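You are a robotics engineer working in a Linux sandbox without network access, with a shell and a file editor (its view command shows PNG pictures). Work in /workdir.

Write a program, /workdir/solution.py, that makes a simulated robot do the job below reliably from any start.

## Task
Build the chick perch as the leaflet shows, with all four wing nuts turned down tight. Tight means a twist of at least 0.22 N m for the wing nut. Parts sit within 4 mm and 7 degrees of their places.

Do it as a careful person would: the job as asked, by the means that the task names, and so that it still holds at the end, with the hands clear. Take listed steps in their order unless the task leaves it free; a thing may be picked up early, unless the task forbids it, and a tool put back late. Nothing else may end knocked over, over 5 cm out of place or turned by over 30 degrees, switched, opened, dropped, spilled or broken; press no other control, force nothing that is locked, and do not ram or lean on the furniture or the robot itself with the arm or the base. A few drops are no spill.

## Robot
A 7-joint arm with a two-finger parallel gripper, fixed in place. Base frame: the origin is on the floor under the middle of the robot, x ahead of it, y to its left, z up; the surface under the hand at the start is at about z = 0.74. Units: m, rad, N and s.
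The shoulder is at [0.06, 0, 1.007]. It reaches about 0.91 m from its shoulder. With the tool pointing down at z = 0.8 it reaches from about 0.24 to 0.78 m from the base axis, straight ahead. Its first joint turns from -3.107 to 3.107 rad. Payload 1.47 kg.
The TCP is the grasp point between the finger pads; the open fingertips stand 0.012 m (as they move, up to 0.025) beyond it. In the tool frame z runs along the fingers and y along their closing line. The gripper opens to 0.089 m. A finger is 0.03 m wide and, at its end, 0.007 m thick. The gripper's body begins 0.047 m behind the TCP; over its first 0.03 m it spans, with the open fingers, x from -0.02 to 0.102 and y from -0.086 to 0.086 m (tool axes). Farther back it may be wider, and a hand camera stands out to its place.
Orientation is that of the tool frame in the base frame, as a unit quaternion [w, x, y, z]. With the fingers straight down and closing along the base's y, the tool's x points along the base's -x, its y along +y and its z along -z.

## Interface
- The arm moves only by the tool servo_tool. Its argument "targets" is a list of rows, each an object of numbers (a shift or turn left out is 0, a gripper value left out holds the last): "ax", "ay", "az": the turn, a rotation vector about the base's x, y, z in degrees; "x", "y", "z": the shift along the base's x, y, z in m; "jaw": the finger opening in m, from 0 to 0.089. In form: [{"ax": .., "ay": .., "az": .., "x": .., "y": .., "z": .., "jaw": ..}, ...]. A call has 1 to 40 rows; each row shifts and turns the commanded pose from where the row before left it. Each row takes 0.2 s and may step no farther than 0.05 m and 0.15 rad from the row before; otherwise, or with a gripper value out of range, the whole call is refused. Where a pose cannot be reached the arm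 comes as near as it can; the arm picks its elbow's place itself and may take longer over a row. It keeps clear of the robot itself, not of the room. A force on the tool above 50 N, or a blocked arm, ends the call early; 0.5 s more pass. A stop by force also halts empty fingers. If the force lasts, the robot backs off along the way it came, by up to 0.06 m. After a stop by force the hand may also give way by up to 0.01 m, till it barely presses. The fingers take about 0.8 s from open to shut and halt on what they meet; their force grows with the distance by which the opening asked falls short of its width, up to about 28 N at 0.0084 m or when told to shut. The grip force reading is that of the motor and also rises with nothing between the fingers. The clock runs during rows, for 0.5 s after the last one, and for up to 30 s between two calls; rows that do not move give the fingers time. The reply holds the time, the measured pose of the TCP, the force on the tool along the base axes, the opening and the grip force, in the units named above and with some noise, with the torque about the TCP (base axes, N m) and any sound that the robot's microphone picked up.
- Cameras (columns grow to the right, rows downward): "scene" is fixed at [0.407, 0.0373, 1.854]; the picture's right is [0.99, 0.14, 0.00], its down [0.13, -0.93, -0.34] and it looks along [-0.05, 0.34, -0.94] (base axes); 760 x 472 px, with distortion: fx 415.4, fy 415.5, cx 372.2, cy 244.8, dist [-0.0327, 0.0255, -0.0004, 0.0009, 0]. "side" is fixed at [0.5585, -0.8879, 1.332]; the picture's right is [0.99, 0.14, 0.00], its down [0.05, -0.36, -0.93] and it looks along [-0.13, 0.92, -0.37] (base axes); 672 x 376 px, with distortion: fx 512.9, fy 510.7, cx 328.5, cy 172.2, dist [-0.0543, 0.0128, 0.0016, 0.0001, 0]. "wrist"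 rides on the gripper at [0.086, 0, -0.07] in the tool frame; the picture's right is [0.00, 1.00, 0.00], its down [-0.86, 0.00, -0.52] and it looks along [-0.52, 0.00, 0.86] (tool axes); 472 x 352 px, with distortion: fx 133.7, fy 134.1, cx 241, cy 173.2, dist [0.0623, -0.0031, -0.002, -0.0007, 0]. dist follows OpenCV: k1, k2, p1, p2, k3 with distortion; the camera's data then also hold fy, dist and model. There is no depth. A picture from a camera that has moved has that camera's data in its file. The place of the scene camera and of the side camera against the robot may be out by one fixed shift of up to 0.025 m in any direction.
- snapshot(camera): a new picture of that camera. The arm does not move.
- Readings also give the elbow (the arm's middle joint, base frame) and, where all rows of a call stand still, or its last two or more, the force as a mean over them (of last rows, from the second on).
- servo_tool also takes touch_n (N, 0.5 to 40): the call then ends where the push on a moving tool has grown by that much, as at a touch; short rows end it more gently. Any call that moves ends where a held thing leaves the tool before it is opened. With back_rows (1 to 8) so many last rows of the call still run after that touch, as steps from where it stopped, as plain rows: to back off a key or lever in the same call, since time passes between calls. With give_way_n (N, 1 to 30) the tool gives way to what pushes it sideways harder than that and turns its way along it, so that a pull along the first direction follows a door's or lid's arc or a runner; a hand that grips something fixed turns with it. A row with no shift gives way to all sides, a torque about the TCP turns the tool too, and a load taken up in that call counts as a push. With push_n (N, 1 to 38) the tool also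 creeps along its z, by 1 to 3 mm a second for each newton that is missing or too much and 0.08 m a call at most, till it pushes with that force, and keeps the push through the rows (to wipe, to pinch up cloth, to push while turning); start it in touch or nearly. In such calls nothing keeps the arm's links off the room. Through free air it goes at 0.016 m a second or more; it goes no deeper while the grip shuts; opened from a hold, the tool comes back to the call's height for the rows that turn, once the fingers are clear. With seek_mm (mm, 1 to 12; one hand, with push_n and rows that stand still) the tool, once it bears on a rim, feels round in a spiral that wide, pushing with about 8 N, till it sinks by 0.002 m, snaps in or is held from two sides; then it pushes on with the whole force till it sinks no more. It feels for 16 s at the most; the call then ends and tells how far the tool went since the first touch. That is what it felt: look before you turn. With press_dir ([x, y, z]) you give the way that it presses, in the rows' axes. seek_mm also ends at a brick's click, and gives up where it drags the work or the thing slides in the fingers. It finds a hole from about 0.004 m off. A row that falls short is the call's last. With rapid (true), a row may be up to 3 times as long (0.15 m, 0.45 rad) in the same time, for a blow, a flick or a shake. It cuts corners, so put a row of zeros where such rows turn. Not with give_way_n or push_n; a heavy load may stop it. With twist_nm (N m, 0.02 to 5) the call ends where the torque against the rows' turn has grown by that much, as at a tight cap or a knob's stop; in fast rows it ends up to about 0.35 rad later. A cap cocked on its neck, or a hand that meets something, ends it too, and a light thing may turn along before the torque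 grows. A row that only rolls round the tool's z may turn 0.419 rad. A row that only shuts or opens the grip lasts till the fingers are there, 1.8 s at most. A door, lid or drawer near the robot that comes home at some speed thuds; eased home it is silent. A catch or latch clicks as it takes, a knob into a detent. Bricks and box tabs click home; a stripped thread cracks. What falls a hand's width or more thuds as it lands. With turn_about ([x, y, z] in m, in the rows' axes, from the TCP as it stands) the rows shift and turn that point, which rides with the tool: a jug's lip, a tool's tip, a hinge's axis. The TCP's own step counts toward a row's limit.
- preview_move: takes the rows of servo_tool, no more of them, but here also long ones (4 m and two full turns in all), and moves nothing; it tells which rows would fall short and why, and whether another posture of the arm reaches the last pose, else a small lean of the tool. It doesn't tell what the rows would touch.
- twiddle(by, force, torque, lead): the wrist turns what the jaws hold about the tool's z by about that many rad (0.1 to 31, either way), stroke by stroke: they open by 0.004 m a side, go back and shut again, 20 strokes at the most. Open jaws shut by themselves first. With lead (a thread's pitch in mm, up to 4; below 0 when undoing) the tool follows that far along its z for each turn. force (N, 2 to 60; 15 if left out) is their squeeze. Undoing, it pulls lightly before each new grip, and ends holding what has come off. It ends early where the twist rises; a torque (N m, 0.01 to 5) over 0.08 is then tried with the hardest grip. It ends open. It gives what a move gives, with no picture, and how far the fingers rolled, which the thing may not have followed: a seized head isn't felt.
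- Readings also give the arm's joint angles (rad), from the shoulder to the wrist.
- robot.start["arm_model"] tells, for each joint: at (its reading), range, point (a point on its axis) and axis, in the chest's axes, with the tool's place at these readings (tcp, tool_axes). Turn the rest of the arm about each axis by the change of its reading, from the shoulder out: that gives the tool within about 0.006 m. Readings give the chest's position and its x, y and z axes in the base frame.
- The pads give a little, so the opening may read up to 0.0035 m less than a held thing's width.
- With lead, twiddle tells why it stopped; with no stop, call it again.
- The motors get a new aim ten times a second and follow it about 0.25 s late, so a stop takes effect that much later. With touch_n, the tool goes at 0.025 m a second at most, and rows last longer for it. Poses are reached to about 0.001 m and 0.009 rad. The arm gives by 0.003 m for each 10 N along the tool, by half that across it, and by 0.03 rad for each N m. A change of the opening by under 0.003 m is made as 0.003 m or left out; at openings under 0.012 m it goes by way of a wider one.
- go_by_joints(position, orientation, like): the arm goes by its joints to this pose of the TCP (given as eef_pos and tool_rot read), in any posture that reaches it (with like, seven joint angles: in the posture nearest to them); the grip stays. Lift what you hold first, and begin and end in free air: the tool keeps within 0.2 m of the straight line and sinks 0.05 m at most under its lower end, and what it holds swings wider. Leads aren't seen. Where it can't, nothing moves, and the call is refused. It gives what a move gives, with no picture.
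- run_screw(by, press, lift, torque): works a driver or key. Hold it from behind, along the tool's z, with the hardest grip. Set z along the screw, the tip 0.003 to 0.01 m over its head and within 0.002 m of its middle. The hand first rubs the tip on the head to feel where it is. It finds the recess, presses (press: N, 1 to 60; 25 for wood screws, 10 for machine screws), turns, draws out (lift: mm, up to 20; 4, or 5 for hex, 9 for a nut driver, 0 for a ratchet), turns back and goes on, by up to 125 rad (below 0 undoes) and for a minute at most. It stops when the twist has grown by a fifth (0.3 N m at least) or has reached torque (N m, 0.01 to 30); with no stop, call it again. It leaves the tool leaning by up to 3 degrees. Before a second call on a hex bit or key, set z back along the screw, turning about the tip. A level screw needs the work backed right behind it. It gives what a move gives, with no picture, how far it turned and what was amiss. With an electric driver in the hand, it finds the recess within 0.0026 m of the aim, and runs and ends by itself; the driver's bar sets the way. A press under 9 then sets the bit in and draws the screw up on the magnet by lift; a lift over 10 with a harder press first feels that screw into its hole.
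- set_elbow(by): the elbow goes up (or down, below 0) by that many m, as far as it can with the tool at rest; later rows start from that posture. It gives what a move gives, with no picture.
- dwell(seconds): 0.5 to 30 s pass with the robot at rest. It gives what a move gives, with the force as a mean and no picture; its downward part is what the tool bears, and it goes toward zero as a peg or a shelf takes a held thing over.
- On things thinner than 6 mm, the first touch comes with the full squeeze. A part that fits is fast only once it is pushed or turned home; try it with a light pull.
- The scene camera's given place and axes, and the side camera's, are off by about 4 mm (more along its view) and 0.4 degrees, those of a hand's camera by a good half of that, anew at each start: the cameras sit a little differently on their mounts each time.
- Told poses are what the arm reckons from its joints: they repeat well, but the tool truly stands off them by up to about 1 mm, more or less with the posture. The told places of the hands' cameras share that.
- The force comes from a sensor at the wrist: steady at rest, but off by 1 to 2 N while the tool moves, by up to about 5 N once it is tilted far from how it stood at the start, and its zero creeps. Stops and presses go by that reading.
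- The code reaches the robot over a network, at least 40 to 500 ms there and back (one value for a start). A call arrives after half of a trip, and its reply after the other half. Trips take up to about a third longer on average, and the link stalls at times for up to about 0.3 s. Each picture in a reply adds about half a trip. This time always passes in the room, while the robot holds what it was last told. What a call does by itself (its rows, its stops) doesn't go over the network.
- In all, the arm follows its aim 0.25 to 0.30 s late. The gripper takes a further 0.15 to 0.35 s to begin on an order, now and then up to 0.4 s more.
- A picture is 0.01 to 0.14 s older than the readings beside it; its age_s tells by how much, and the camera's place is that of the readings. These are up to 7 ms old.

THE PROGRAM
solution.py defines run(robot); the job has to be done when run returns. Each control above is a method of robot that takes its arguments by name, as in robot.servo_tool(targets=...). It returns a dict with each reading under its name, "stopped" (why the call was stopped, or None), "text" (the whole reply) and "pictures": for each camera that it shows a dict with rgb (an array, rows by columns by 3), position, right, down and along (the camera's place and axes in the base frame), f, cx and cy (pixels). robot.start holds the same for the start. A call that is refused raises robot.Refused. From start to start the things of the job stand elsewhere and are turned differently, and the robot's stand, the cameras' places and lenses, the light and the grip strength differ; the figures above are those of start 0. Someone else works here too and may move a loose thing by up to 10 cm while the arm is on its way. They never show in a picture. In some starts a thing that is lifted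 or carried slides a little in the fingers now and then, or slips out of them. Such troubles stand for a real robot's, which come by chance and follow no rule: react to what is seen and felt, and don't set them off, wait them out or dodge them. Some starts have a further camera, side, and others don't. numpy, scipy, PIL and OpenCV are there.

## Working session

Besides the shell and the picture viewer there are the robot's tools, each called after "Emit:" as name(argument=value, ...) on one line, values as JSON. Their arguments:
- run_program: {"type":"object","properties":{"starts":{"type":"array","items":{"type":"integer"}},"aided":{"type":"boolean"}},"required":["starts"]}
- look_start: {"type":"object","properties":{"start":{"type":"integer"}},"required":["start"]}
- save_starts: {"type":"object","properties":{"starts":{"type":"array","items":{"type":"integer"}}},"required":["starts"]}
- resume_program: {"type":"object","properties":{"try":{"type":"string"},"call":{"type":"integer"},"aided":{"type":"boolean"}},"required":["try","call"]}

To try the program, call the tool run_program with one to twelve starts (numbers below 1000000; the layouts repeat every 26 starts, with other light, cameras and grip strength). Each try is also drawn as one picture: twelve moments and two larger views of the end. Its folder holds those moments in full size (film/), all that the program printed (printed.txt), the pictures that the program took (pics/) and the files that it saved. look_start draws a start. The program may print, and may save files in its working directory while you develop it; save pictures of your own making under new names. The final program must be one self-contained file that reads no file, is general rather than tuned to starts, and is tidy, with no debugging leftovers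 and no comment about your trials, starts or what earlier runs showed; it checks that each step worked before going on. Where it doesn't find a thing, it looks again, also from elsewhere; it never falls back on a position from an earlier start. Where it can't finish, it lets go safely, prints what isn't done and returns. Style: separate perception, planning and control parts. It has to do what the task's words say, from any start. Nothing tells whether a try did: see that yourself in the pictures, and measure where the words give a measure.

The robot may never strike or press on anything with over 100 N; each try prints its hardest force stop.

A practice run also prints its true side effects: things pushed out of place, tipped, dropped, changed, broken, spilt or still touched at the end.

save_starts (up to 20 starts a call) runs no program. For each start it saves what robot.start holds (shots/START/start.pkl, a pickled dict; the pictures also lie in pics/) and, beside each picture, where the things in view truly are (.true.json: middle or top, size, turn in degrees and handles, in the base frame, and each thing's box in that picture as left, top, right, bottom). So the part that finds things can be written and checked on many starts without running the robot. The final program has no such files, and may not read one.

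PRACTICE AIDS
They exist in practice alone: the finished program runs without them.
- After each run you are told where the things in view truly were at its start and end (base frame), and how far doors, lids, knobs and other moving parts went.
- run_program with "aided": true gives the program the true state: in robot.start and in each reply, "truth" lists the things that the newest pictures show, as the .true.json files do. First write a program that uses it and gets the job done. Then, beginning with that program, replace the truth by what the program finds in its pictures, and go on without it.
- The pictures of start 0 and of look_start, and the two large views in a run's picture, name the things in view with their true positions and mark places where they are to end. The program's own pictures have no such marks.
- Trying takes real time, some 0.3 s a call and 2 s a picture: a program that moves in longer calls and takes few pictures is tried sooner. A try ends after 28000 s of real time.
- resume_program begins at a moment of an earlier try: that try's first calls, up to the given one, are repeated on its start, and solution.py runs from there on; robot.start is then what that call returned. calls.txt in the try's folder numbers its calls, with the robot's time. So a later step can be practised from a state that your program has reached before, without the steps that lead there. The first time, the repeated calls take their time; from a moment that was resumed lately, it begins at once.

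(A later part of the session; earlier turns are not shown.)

View /workdir/v/a.png

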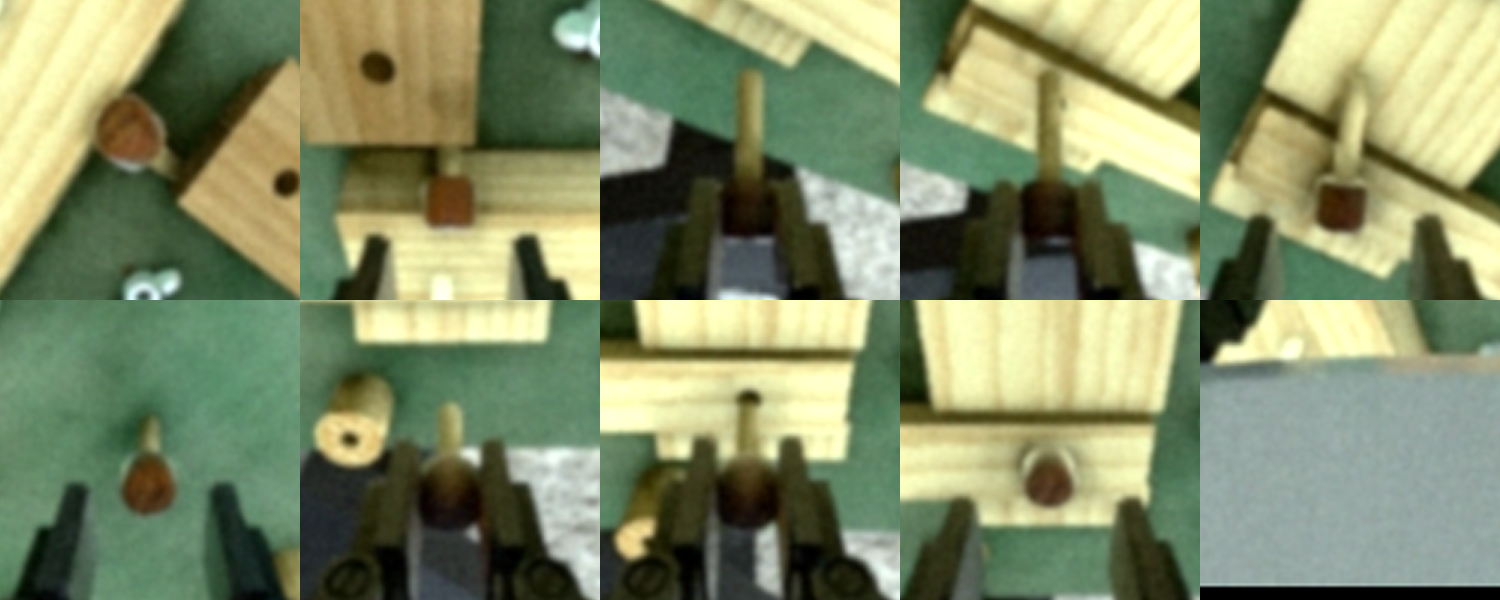

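```bash
cd /workdir/dev; for s in 235 238 240 241; do echo "== $s"; grep -B9 -A1 -E "SETBACK the (wing nut is no|fingers did not)" /workdir/runs/043_start$s/log.txt | grep -vE "^      #[0-9]+ servo [0-9]+ \[[^]]*\]   ->|view" | cut -c1-130; grep -E "SEARCH" /workdir/runs/043_start$s/log.txt | cut -c1-130; done; echo; grep -E "mirror|holder" /workdir/runs/043_start239/log.txt | cut -c1-130
```

```text
== 235
    fit wing nut 1 score 0.91 moved [-0.4 -0.4  0. ] [ 0.  -0.   5.4] err[-0.4  0.4  0.2] yaw0.8 tilt0
    spot wing nut [0.48]
    grasp cost 0.1 open 32 lean 0
  > take wing nut   t=745
      #333 servo 1 [0. 0. 0. 0.] [0.032]  -> [277.1 114.4 809.6] F [-0.8, -0.1, -0.02] T [-0.02, -0.09, 0.02] g 0.0316 q [ 16 -26 
    fit wing nut 2 score 0.45 moved [ 0. -0.  0.] [-0. -0.  0.] notruth
    fit wing nut 1 score 0.02 moved [-0. -0. -0.] [ 0. -0.  0.] notruth
!! SETBACK the wing nut is no longer where it was
  > recover  t=752
    SEARCH wing nut score 0.76 at [296.2 -33.2 750.3] lean 0 err[ 0.2 -0.2  0.3] yaw-0.6 tilt0
    SEARCH wing nut score 0.73 at [296.5 -33.  750.6] lean 0 err[ 0.5 -0.   0.6] yaw-0.1 tilt0
== 238
    fit wing nut 1 score 0.79 moved [-0.6 -0.5 -0. ] [-0.  -0.   3.7] err[-0.7  1.1  0.4] yaw0.9 tilt0
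    spot wing nut [0.45]
    grasp cost 1.7 open 22 lean 0
  > take wing nut   t=851
      #398 servo 1 [0. 0. 0. 0.] [0.022]  -> [ 713.2 -218.8  809.5] F [0.13, 0.49, 0.05] T [-0.08, 0.05, 0.0] g 0.0225 q [ -7  57 
    fit wing nut 2 score 0.38 moved [-0.  0. -0.] [-0.  0.  0.] notruth
    fit wing nut 1 score 0.02 moved [ 0.  0. -0.] [-0.  0. -0.] notruth
!! SETBACK the wing nut is no longer where it was
  > recover  t=861
--
    fit wing nut 2 score 0.84 moved [0.4 0.1 0.1] [-0.   0.   0.1] err[-0.1  0.9  0.5] yaw0.4 tilt0
    fit wing nut 1 score 0.83 moved [0.2 0.  0.1] [-0.  0.  0.] err[0.  1.  0.6] yaw0.4 tilt0
      #431 servo 12 [  0.    0.  -35.9   0. ]  {'touch_n': 4} -> [ 728.2 -333.2  776.7] F [0.3, 0.5, 0.2] T [-0.06, 0.08, -0.03] g
      #432 servo 1 [0. 0. 0. 0.] [0.0]  -> [ 728.8 -333.8  778.9] F [0.33, 0.33, 2.15] T [-0.05, 0.1, -0.03] g 0.004 q [-28  69  -
      #433 servo 1 [0. 0. 0. 0.] [0.032]  -> [ 728.  -333.   776.9] F [0.56, 0.22, 1.17] T [-0.06, 0.07, -0.03] g 0.0319 q [-28  6
      #434 servo 8 [ 0. -0. 36.  0.]  {'touch_n': 8} -> [ 728.2 -333.2  813.3] F [0.6, 0.3, 0.0] T [-0.04, 0.12, -0.02] g 0.0319 q
!! SETBACK the fingers did not close well on the wing nut
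  > recover  t=936
    SEARCH wing nut score 0.70 at [ 721.5 -337.7  750.7] lean 0 err[-0.5  0.3  0.7] yaw0.5 tilt0
    SEARCH wing nut score 0.70 at [ 721.6 -337.6  750.5] lean 0 err[-0.4  0.4  0.5] yaw-0.1 tilt0
== 240
    fit wing nut 1 score 0.92 moved [-0.4  0.2  0. ] [-0.   0.  -2.9] err[ 1.2 -0.7  0.6] yaw-0.3 tilt0
    spot wing nut [0.67]
    grasp cost 0.1 open 32 lean 0
  > take wing nut   t=839
      #384 servo 1 [0. 0. 0. 0.] [0.032]  -> [ 279.4 -110.9  810. ] F [-0.16, 0.42, -0.31] T [-0.06, -0.01, 0.0] g 0.0317 q [  -8 
    fit wing nut 2 score 0.49 moved [0.1 0.  0. ] [ 0.  0. -0.] notruth
    fit wing nut 1 score 0.05 moved [ 0. -0.  0.] [ 0.  0. -0.] notruth
!! SETBACK the wing nut is no longer where it was
  > recover  t=849
    SEARCH wing nut score 0.70 at [ 284.5 -103.6  750.7] lean 0 err[ 0.5 -0.6  0.7] yaw0.4 tilt0
    SEARCH wing nut score 0.71 at [ 284.5 -103.6  751. ] lean 0 err[ 0.5 -0.6  1. ] yaw0.3 tilt0
== 241
    fit wing nut 1 score 0.94 moved [-0.7 -0.   0.1] [-0.  -0.   5.2] notruth
    spot wing nut [0.44]
    grasp cost 0.0 open 32 lean 0
  > take wing nut   t=968
      #452 servo 1 [0. 0. 0. 0.] [0.032]  -> [373.9 -72.8 809.8] F [0.33, 0.55, 0.44] T [-0.06, 0.06, 0.0] g 0.0324 q [ -1 -16 -15
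    fit wing nut 2 score 0.44 moved [ 0. -0.  0.] [-0.  -0.   0.1] notruth
    fit wing nut 1 score 0.00 moved [-0. -0. -0.] [ 0. -0.  0.] notruth
!! SETBACK the wing nut is no longer where it was
  > recover  t=974
    SEARCH stained rail score 0.76 at [452.4 501.7 749.7] lean 0 err[-0.6 -0.3  0.7] yaw0.2 tilt0
    SEARCH wing nut score 0.69 at [463.3 -41.6 750.7] lean 0 notruth
    SEARCH wing nut score 0.72 at [463.1 -41.8 751.2] lean 0 notruth

    fit mirror 38 score 0.59 moved [ 1.3 -0.3 -0.2] [ 0.  -0.   1.9] err[-0.9  0.1  0.3] yaw-0.0 tilt0
    fit holder 38 score 0.59 moved [-0.9 -0.8  0. ] [ 0.  -0.   1.1] 
!! GONE mirror err[-0.9  0.1  0.3] yaw0.1 tilt0
  > hunt mirror  t=1006
    spot mirror []
    spot mirror [0.52]
    SEARCH mirror score 0.32 at [ 563.9 -275.   806.2] lean 0 err[-1.1  0.   0.2] yaw0.3 tilt0
  > plug mirror    t=1300
  > fetch mirror   t=1300
  > locate mirror t=1300
    fit mirror 1 score 0.93 moved [-0.2 -0.1  0.1] [ 0.  -0.   0.3] err[-1.2 -0.   0.3] yaw0.3 tilt0
    spot mirror [0.92]
  > take mirror   t=1309
    fit mirror 2 score 0.71 moved [-0.7 -0.   0.1] [ 0.  -0.  -0.2] err[-0.5 -0.   0.4] yaw0.1 tilt0
    fit mirror 1 score 0.61 moved [-0.  -0.1  0.1] [ 0. -0. -0.] err[-0.5  0.1  0.5] yaw0.1 tilt0
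    fit mirror 1 score 0.18 moved [ 0.  -0.   1.6] [-0.  -0.1  0. ] err[-0.4 -0.2 18.6] yaw-0.4 tilt0
    fit mirror 1 score 0.22 moved [ 0.  -0.1 -0.4] [-0. -0.  0.] err[ 0.2 -0.8 19.2] yaw-0.4 tilt0
  > confirm mirror    t=1375
    SEAT mirror score 0.73 at [546.5 150.6 914.3] lean 0 off [-0.7  0.3 -0. ] 1 err[-0.5  0.6  1.3] yaw0.4 tilt0
```

```bash
cd /workdir/dev; grep -B22 -A3 -E "SETBACK the (hand met|spacer is stuck)" /workdir/runs/043_start241/log.txt | cut -c1-170; for r in 026_start156 030_start182; do grep -E "peg" /workdir/runs/$r/log.txt | cut -c1-120 | head -30; done
```

```text
    SEAT spacer score 0.72 at [464.6 324.2 801. ] lean 0 off [-0.1 -0.8 -0.6] 1 err[ 0.6 -0.8  1. ] yaw0.0 tilt0
  > set_spacer    t=561
  > fetch spacer   t=561
    grasp cost 0.6 open 51 lean 0
    grasp cost 0.1 open 51 lean 0
  > locate spacer t=561
      #271 servo 1 [0. 0. 0. 0.] [0.089]  -> [464.8 325.5 859.9] F [0.54, 0.62, 0.01] T [-0.09, 0.09, 0.0] g 0.0888 q [40 17 -1  0 -6]  
      #272 servo 25 [   3.7 -385.7  -27.4   -1.6]   -> [468.5 -60.8 832.7] F [1.01, 0.61, -0.17] T [-0.09, 0.1, 0.02] g 0.0888 q [ 11  -1 -22  15 -67]  
    view 76 #273
    fit spacer 1 score 0.90 moved [ 0.3 -0.8  0. ] [0. 0. 0.] err[ 0.2 -0.8  0.7] yaw0.0 tilt0
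    spot spacer [0.79]
    grasp cost 0.2 open 45 lean 0
  > take spacer   t=569
      #274 servo 1 [0. 0. 0. 0.] [0.045]  -> [468.4 -60.5 832.7] F [0.68, 0.7, 0.04] T [-0.1, 0.1, 0.01] g 0.0452 q [ 11  -1 -22  15 -67]  
      #275 servo 21 [ 52.7  49.4 -15.5 -88.3]   -> [520.7 -10.6 816.6] F [0.66, 0.67, -0.18] T [-0.11, 0.05, 0.01] g 0.0452 q [ 24  13 -25   9  37]  
    view 77 #276
    fit spacer 2 score 0.71 moved [-0.   0.1  0.2] [ 0. -0.  0.] err[ 0.2 -0.6  0.8] yaw0.0 tilt0
    fit spacer 1 score 0.62 moved [-0.2  0.1  0. ] [ 0. -0.  0.] err[ 0.  -0.5  0.9] yaw0.0 tilt0
      #277 servo 11 [ -0.    0.1 -30.8   0. ]  {'touch_n': 4} -> [521.6 -10.5 802.6] F [0.6, 0.5, -0.2] T [-0.05, 0.09, 0.0] g 0.0452 q [ 23  15 -25  11  36] stopped in r
      #278 servo 6 [ -0.    0.  -16.2   0. ]  {'touch_n': 4} -> [520.9 -10.2 798.5] F [0.2, 1.2, -0.5] T [-0.07, 0.09, 0.03] g 0.0452 q [ 23  16 -24  11  36] stopped in r
      #279 servo 1 [0. 0. 0. 0.] [0.045]  -> [521.  -10.1 798.5] F [-0.06, 1.22, -0.37] T [-0.09, 0.06, 0.02] g 0.0452 q [ 23  16 -24  11  36]  
      #280 servo 7 [ 0.  0. 31.  0.]  {'touch_n': 8} -> [521.  -10.8 829.4] F [0.5, 0.8, -0.2] T [-0.12, 0.08, 0.0] g 0.0452 q [ 24  11 -26   8  38]  
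!! SETBACK the hand met something on its way to the spacer
  > recover  t=584
      #281 servo 10 [ 0.  0. 40.  0.]  {'touch_n': 6} -> [520.7 -10.9 869.4] F [0.5, 0.4, -0.3] T [-0.05, 0.07, 0.0] g 0.0452 q [ 24   6 -26   4  40]  
      #282 servo 20 [-81.3   1.6 221.1  43.6]   -> [ 439.4   -9.1 1089.6] F [0.39, 0.69, 0.05] T [-0.08, 0.08, 0.01] g 0.0452 q [ 30 -22 -25  -9   8]  
--
  > set_spacer    t=647
  > fetch spacer   t=647
    grasp cost 0.3 open 45 lean 0
  > locate spacer t=647
      #308 servo 10 [-103.4  -43.2  -51.8   -2.8]   -> [468.6 -60.8 832.1] F [0.59, 0.6, -0.1] T [-0.11, 0.04, 0.01] g 0.0888 q [  2  -1 -13  16 -68]  
    view 84 #309
    fit spacer 1 score 0.89 moved [-0.1  0.1 -0. ] [ 0.  0. -0.] err[ 0.1 -0.5  0.8] yaw0.0 tilt0
    spot spacer [0.77]
    grasp cost 0.3 open 45 lean 0
  > take spacer   t=651
      #310 servo 1 [0. 0. 0. 0.] [0.045]  -> [468.6 -60.9 832.3] F [0.24, 0.82, -0.02] T [-0.12, 0.05, 0.0] g 0.0448 q [  2  -1 -13  16 -68]  
      #311 servo 19 [ 52.4  50.2 -15.4  90.9]   -> [521.  -11.  816.9] F [0.29, 0.79, -0.54] T [-0.1, 0.0, 0.01] g 0.0448 q [   3   12   -4    1 -138]  
    view 85 #312
    fit spacer 2 score 0.79 moved [ 0.   0.2 -0.2] [ 0. -0.  0.] err[ 0.1 -0.4  0.6] yaw0.0 tilt0
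    fit spacer 1 score 0.74 moved [-0.1  0.2 -0.1] [ 0. -0.  0.] err[ 0.1 -0.2  0.5] yaw0.0 tilt0
      #313 servo 11 [  0.    0.2 -31.2   0. ]  {'touch_n': 4} -> [521.  -10.  794.6] F [-0.3, 1.3, -0.4] T [-0.12, 0.0, 0.02] g 0.0448 q [   3   15   -4    2 -138] stoppe
      #314 servo 3 [-0.  -0.  -8.4  0. ]  {'touch_n': 4} -> [521.  -10.  786.7] F [-0.6, 2.9, -0.2] T [-0.1, 0.02, 0.06] g 0.0448 q [   3   16   -4    2 -138]  
      #315 servo 1 [0. 0. 0. 0.] [0.0]  -> [522.8  -6.2 787.4] F [2.18, 5.66, -0.25] T [0.07, -0.07, 0.17] g 0.034 q [   3   16   -4    2 -138]  
      #316 servo 5 [-1.1 -3.6 23.8  0. ]  {'touch_n': 8} -> [522.5  -6.1 788.6] F [0.5, 2.6, -0.8] T [-0.08, -0.01, 0.05] g 0.034 q [   3   16   -3    2 -138] stopped in 
      #317 servo 5 [-0.8 -3.7 21.4  0. ]  {'touch_n': 8} -> [521.7  -6.4 798.4] F [1.0, 3.9, -0.6] T [-0.05, 0.05, 0.09] g 0.034 q [   2   14   -3    3 -139] stopped in r
      #318 servo 1 [0. 0. 0. 0.] [0.045]  -> [521.5  -7.6 798.3] F [0.29, 1.8, -0.29] T [-0.12, 0.01, 0.01] g 0.0452 q [   3   14   -3    2 -138]  
      #319 servo 7 [-0. -0. 31.  0.]  {'touch_n': 8} -> [521.  -8. 829.] F [0.0, 1.0, -0.2] T [-0.13, 0.01, 0.01] g 0.0452 q [   2   10   -3    1 -138]  
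!! SETBACK the spacer is stuck
  > recover  t=669
      #320 servo 10 [ 0.  0. 40.  0.]  {'touch_n': 6} -> [521.1  -7.8 869.1] F [-0.1, 0.6, -0.2] T [-0.08, -0.01, 0.01] g 0.0452 q [   2    6   -3    1 -137]  
      #321 servo 34 [ -81.2    1.   220.4 -136.8]   -> [ 440.    -7.9 1089.2] F [0.04, 0.62, -0.11] T [-0.1, 0.04, 0.0] g 0.0452 q [ -8 -19   6   2  -2]  
    fit peg 35 score 0.00 moved [0. 0. 0.] [0. 0. 0.] notruth
    fit peg 35 score 0.71 moved [-0.1  0.4 -0.2] [-0. -0.  0.] err[1.2 0.1 0.3] yaw0.0 tilt0
    fit peg 35 score 0.12 moved [-0.1  0.4 -0. ] [-0. -0.  0.] notruth
    fit peg 35 score 0.17 moved [ 2.   1.1 -0.1] [-0. -0.  0.] notruth
    fit peg 35 score 0.19 moved [-0.8  3.6 -0.1] [-0. -0.  0.] notruth
    fit peg 35 score 0.20 moved [-0.3 -0.7 -0. ] [-0. -0. -0.] notruth
    fit peg 35 score 0.17 moved [-0.1  2.7 -0. ] [-0. -0. -0.] notruth
    fit peg 35 score 0.31 moved [-1.9 -3.2 -0. ] [ 0. -0.  0.] notruth
    fit peg 35 score 0.30 moved [ 4.6  4.3 -0. ] [-0.  0.  0.] notruth
    fit peg 35 score 0.14 moved [-0.7  0.6 -0. ] [-0. -0. -0.] notruth
    fit peg 35 score 0.18 moved [-1.8 -2.8 -0. ] [ 0. -0. -0.] notruth
    fit peg 35 score 0.02 moved [ 0.1 -0.   0. ] [ 0.  0. -0.] notruth
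    fit peg 35 score 0.00 moved [0. 0. 0.] [0. 0. 0.] notruth
    fit peg 35 score 0.15 moved [-2.  -0.6 -0. ] [-0. -0.  0.] notruth
    fit peg 35 score 0.12 moved [-2.6  0.2  0. ] [-0. -0. -0.] notruth
    fit peg 35 score 0.28 moved [ 0.1  0.9 -0. ] [-0.  0.  0.] err[ 0.5 -0.4  2.5] yaw0.0 tilt32
    fit peg 35 score 0.35 moved [ 1.6 -3.1 -0.2] [0. 0. 0.] err[-8.1  7.5  2.3] yaw0.0 tilt32
    spot peg [0.67, 0.19]
  > set_peg  t=212
  > fetch peg  t=212
  > locate peg t=212
    fit peg 1 score 0.94 moved [-0.7 -0.7  0.1] [ 0. -0. -0.] err[ 0.5 -0.6  0.4] yaw0.0 tilt0
    spot peg [0.94]
  > take peg   t=222
    fit peg 2 score 0.79 moved [0. 0. 0.] [ 0.  0. -0.] err[ 0.5 -0.6  0.4] yaw0.0 tilt0
    fit peg 1 score 0.74 moved [-0.1 -0.   0. ] [ 0. -0.  0.] err[ 0.5 -0.6  0.4] yaw0.0 tilt0
    fit peg 1 score 0.60 moved [-0.   0.  -1.5] [ 2.1 -1.2  0. ] err[ 0.4 -0.3  0.2] yaw0.0 tilt0
    fit peg 1 score 0.65 moved [-0.   0.   0.1] [-1.2  0.2  0. ] err[ 1.   0.1 -0.1] yaw0.0 tilt2
  > confirm peg    t=265
    SEAT peg score 0.78 at [357.7 249.8 779.5] lean 0 off [-0.3 -0.7  0.8] 1 err[-0.3 -1.2  0.5] yaw0.0 tilt0
    fit peg 35 score 0.84 moved [ 1.2 -0.3  0.1] [-0.  0. -0.] err[0.7 0.7 0.6] yaw0.0 tilt0
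    fit peg 35 score 0.04 moved [-0.9  5.4  0. ] [-0. -0. -0.] notruth
    fit peg 35 score 0.00 moved [0. 0. 0.] [0. 0. 0.] notruth
    fit peg 35 score 0.24 moved [ 0.6  3.2 -0. ] [-0.  0.  0.] notruth
    fit peg 35 score 0.18 moved [ 0.8 -0.4  0. ] [-0.  0. -0.] notruth
    fit peg 35 score 0.23 moved [-0.5 -0.2  0. ] [ 0. -0.  0.] notruth
    fit peg 35 score 0.17 moved [ 0.7 -0.1 -0. ] [-0.  0.  0.] notruth
    fit peg 35 score 0.31 moved [-0.3 -2.7 -0. ] [ 0. -0.  0.] notruth
    fit peg 35 score 0.19 moved [-0.6 -0.  -0. ] [-0. -0.  0.] notruth
    fit peg 35 score 0.13 moved [-1.4 -0.7 -0. ] [ 0. -0.  0.] notruth
    fit peg 35 score 0.00 moved [0. 0. 0.] [0. 0. 0.] notruth
    fit peg 35 score 0.32 moved [1.6 0.7 0. ] [-0.  0.  0.] err[0.1 0.7 2.5] yaw0.0 tilt32
    spot peg [0.82, 0.18]
  > set_peg  t=327
  > fetch peg   t=327
  > locate peg t=327
    fit peg 1 score 0.99 moved [-0.3 -0.6  0.1] [ 0. -0. -0.] err[0.5 0.1 0.7] yaw0.0 tilt0
    spot peg [0.99]
  > take peg   t=337
    fit peg 2 score 0.78 moved [-0.1 -0.   0.1] [-0. -0. -0.] err[0.4 0.1 0.7] yaw0.0 tilt0
    fit peg 1 score 0.65 moved [-0.1 -0.1  0.1] [-0. -0.  0.] err[0.2 0.1 0.8] yaw0.0 tilt0
    fit peg 1 score 0.77 moved [-0.   0.  -0.8] [ 0.1 -0.2 -0. ] err[ 0.3  0.4 -0. ] yaw0.0 tilt1
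    fit peg 1 score 0.70 moved [-0.  -0.  -0.1] [-0.2 -0.6  0. ] err[ 0.3  0.5 -0.4] yaw0.0 tilt0
  > confirm peg    t=379
    SEAT peg score 0.79 at [357.7 252.4 780. ] lean 0 off [-0.1 -0.2  0.3] 1 err[0.7 0.4 1. ] yaw0.0 tilt0
  > set_peg  t=379
  > fetch peg   t=379
  > locate peg t=379
    fit peg 1 score 0.33 moved [ 0.7 -3.6  0. ] [ 0.  0. -0.] notruth
    fit peg 1 score 0.16 moved [ 1.1 -3.2  0. ] [ 0.  0. -0.] notruth
```

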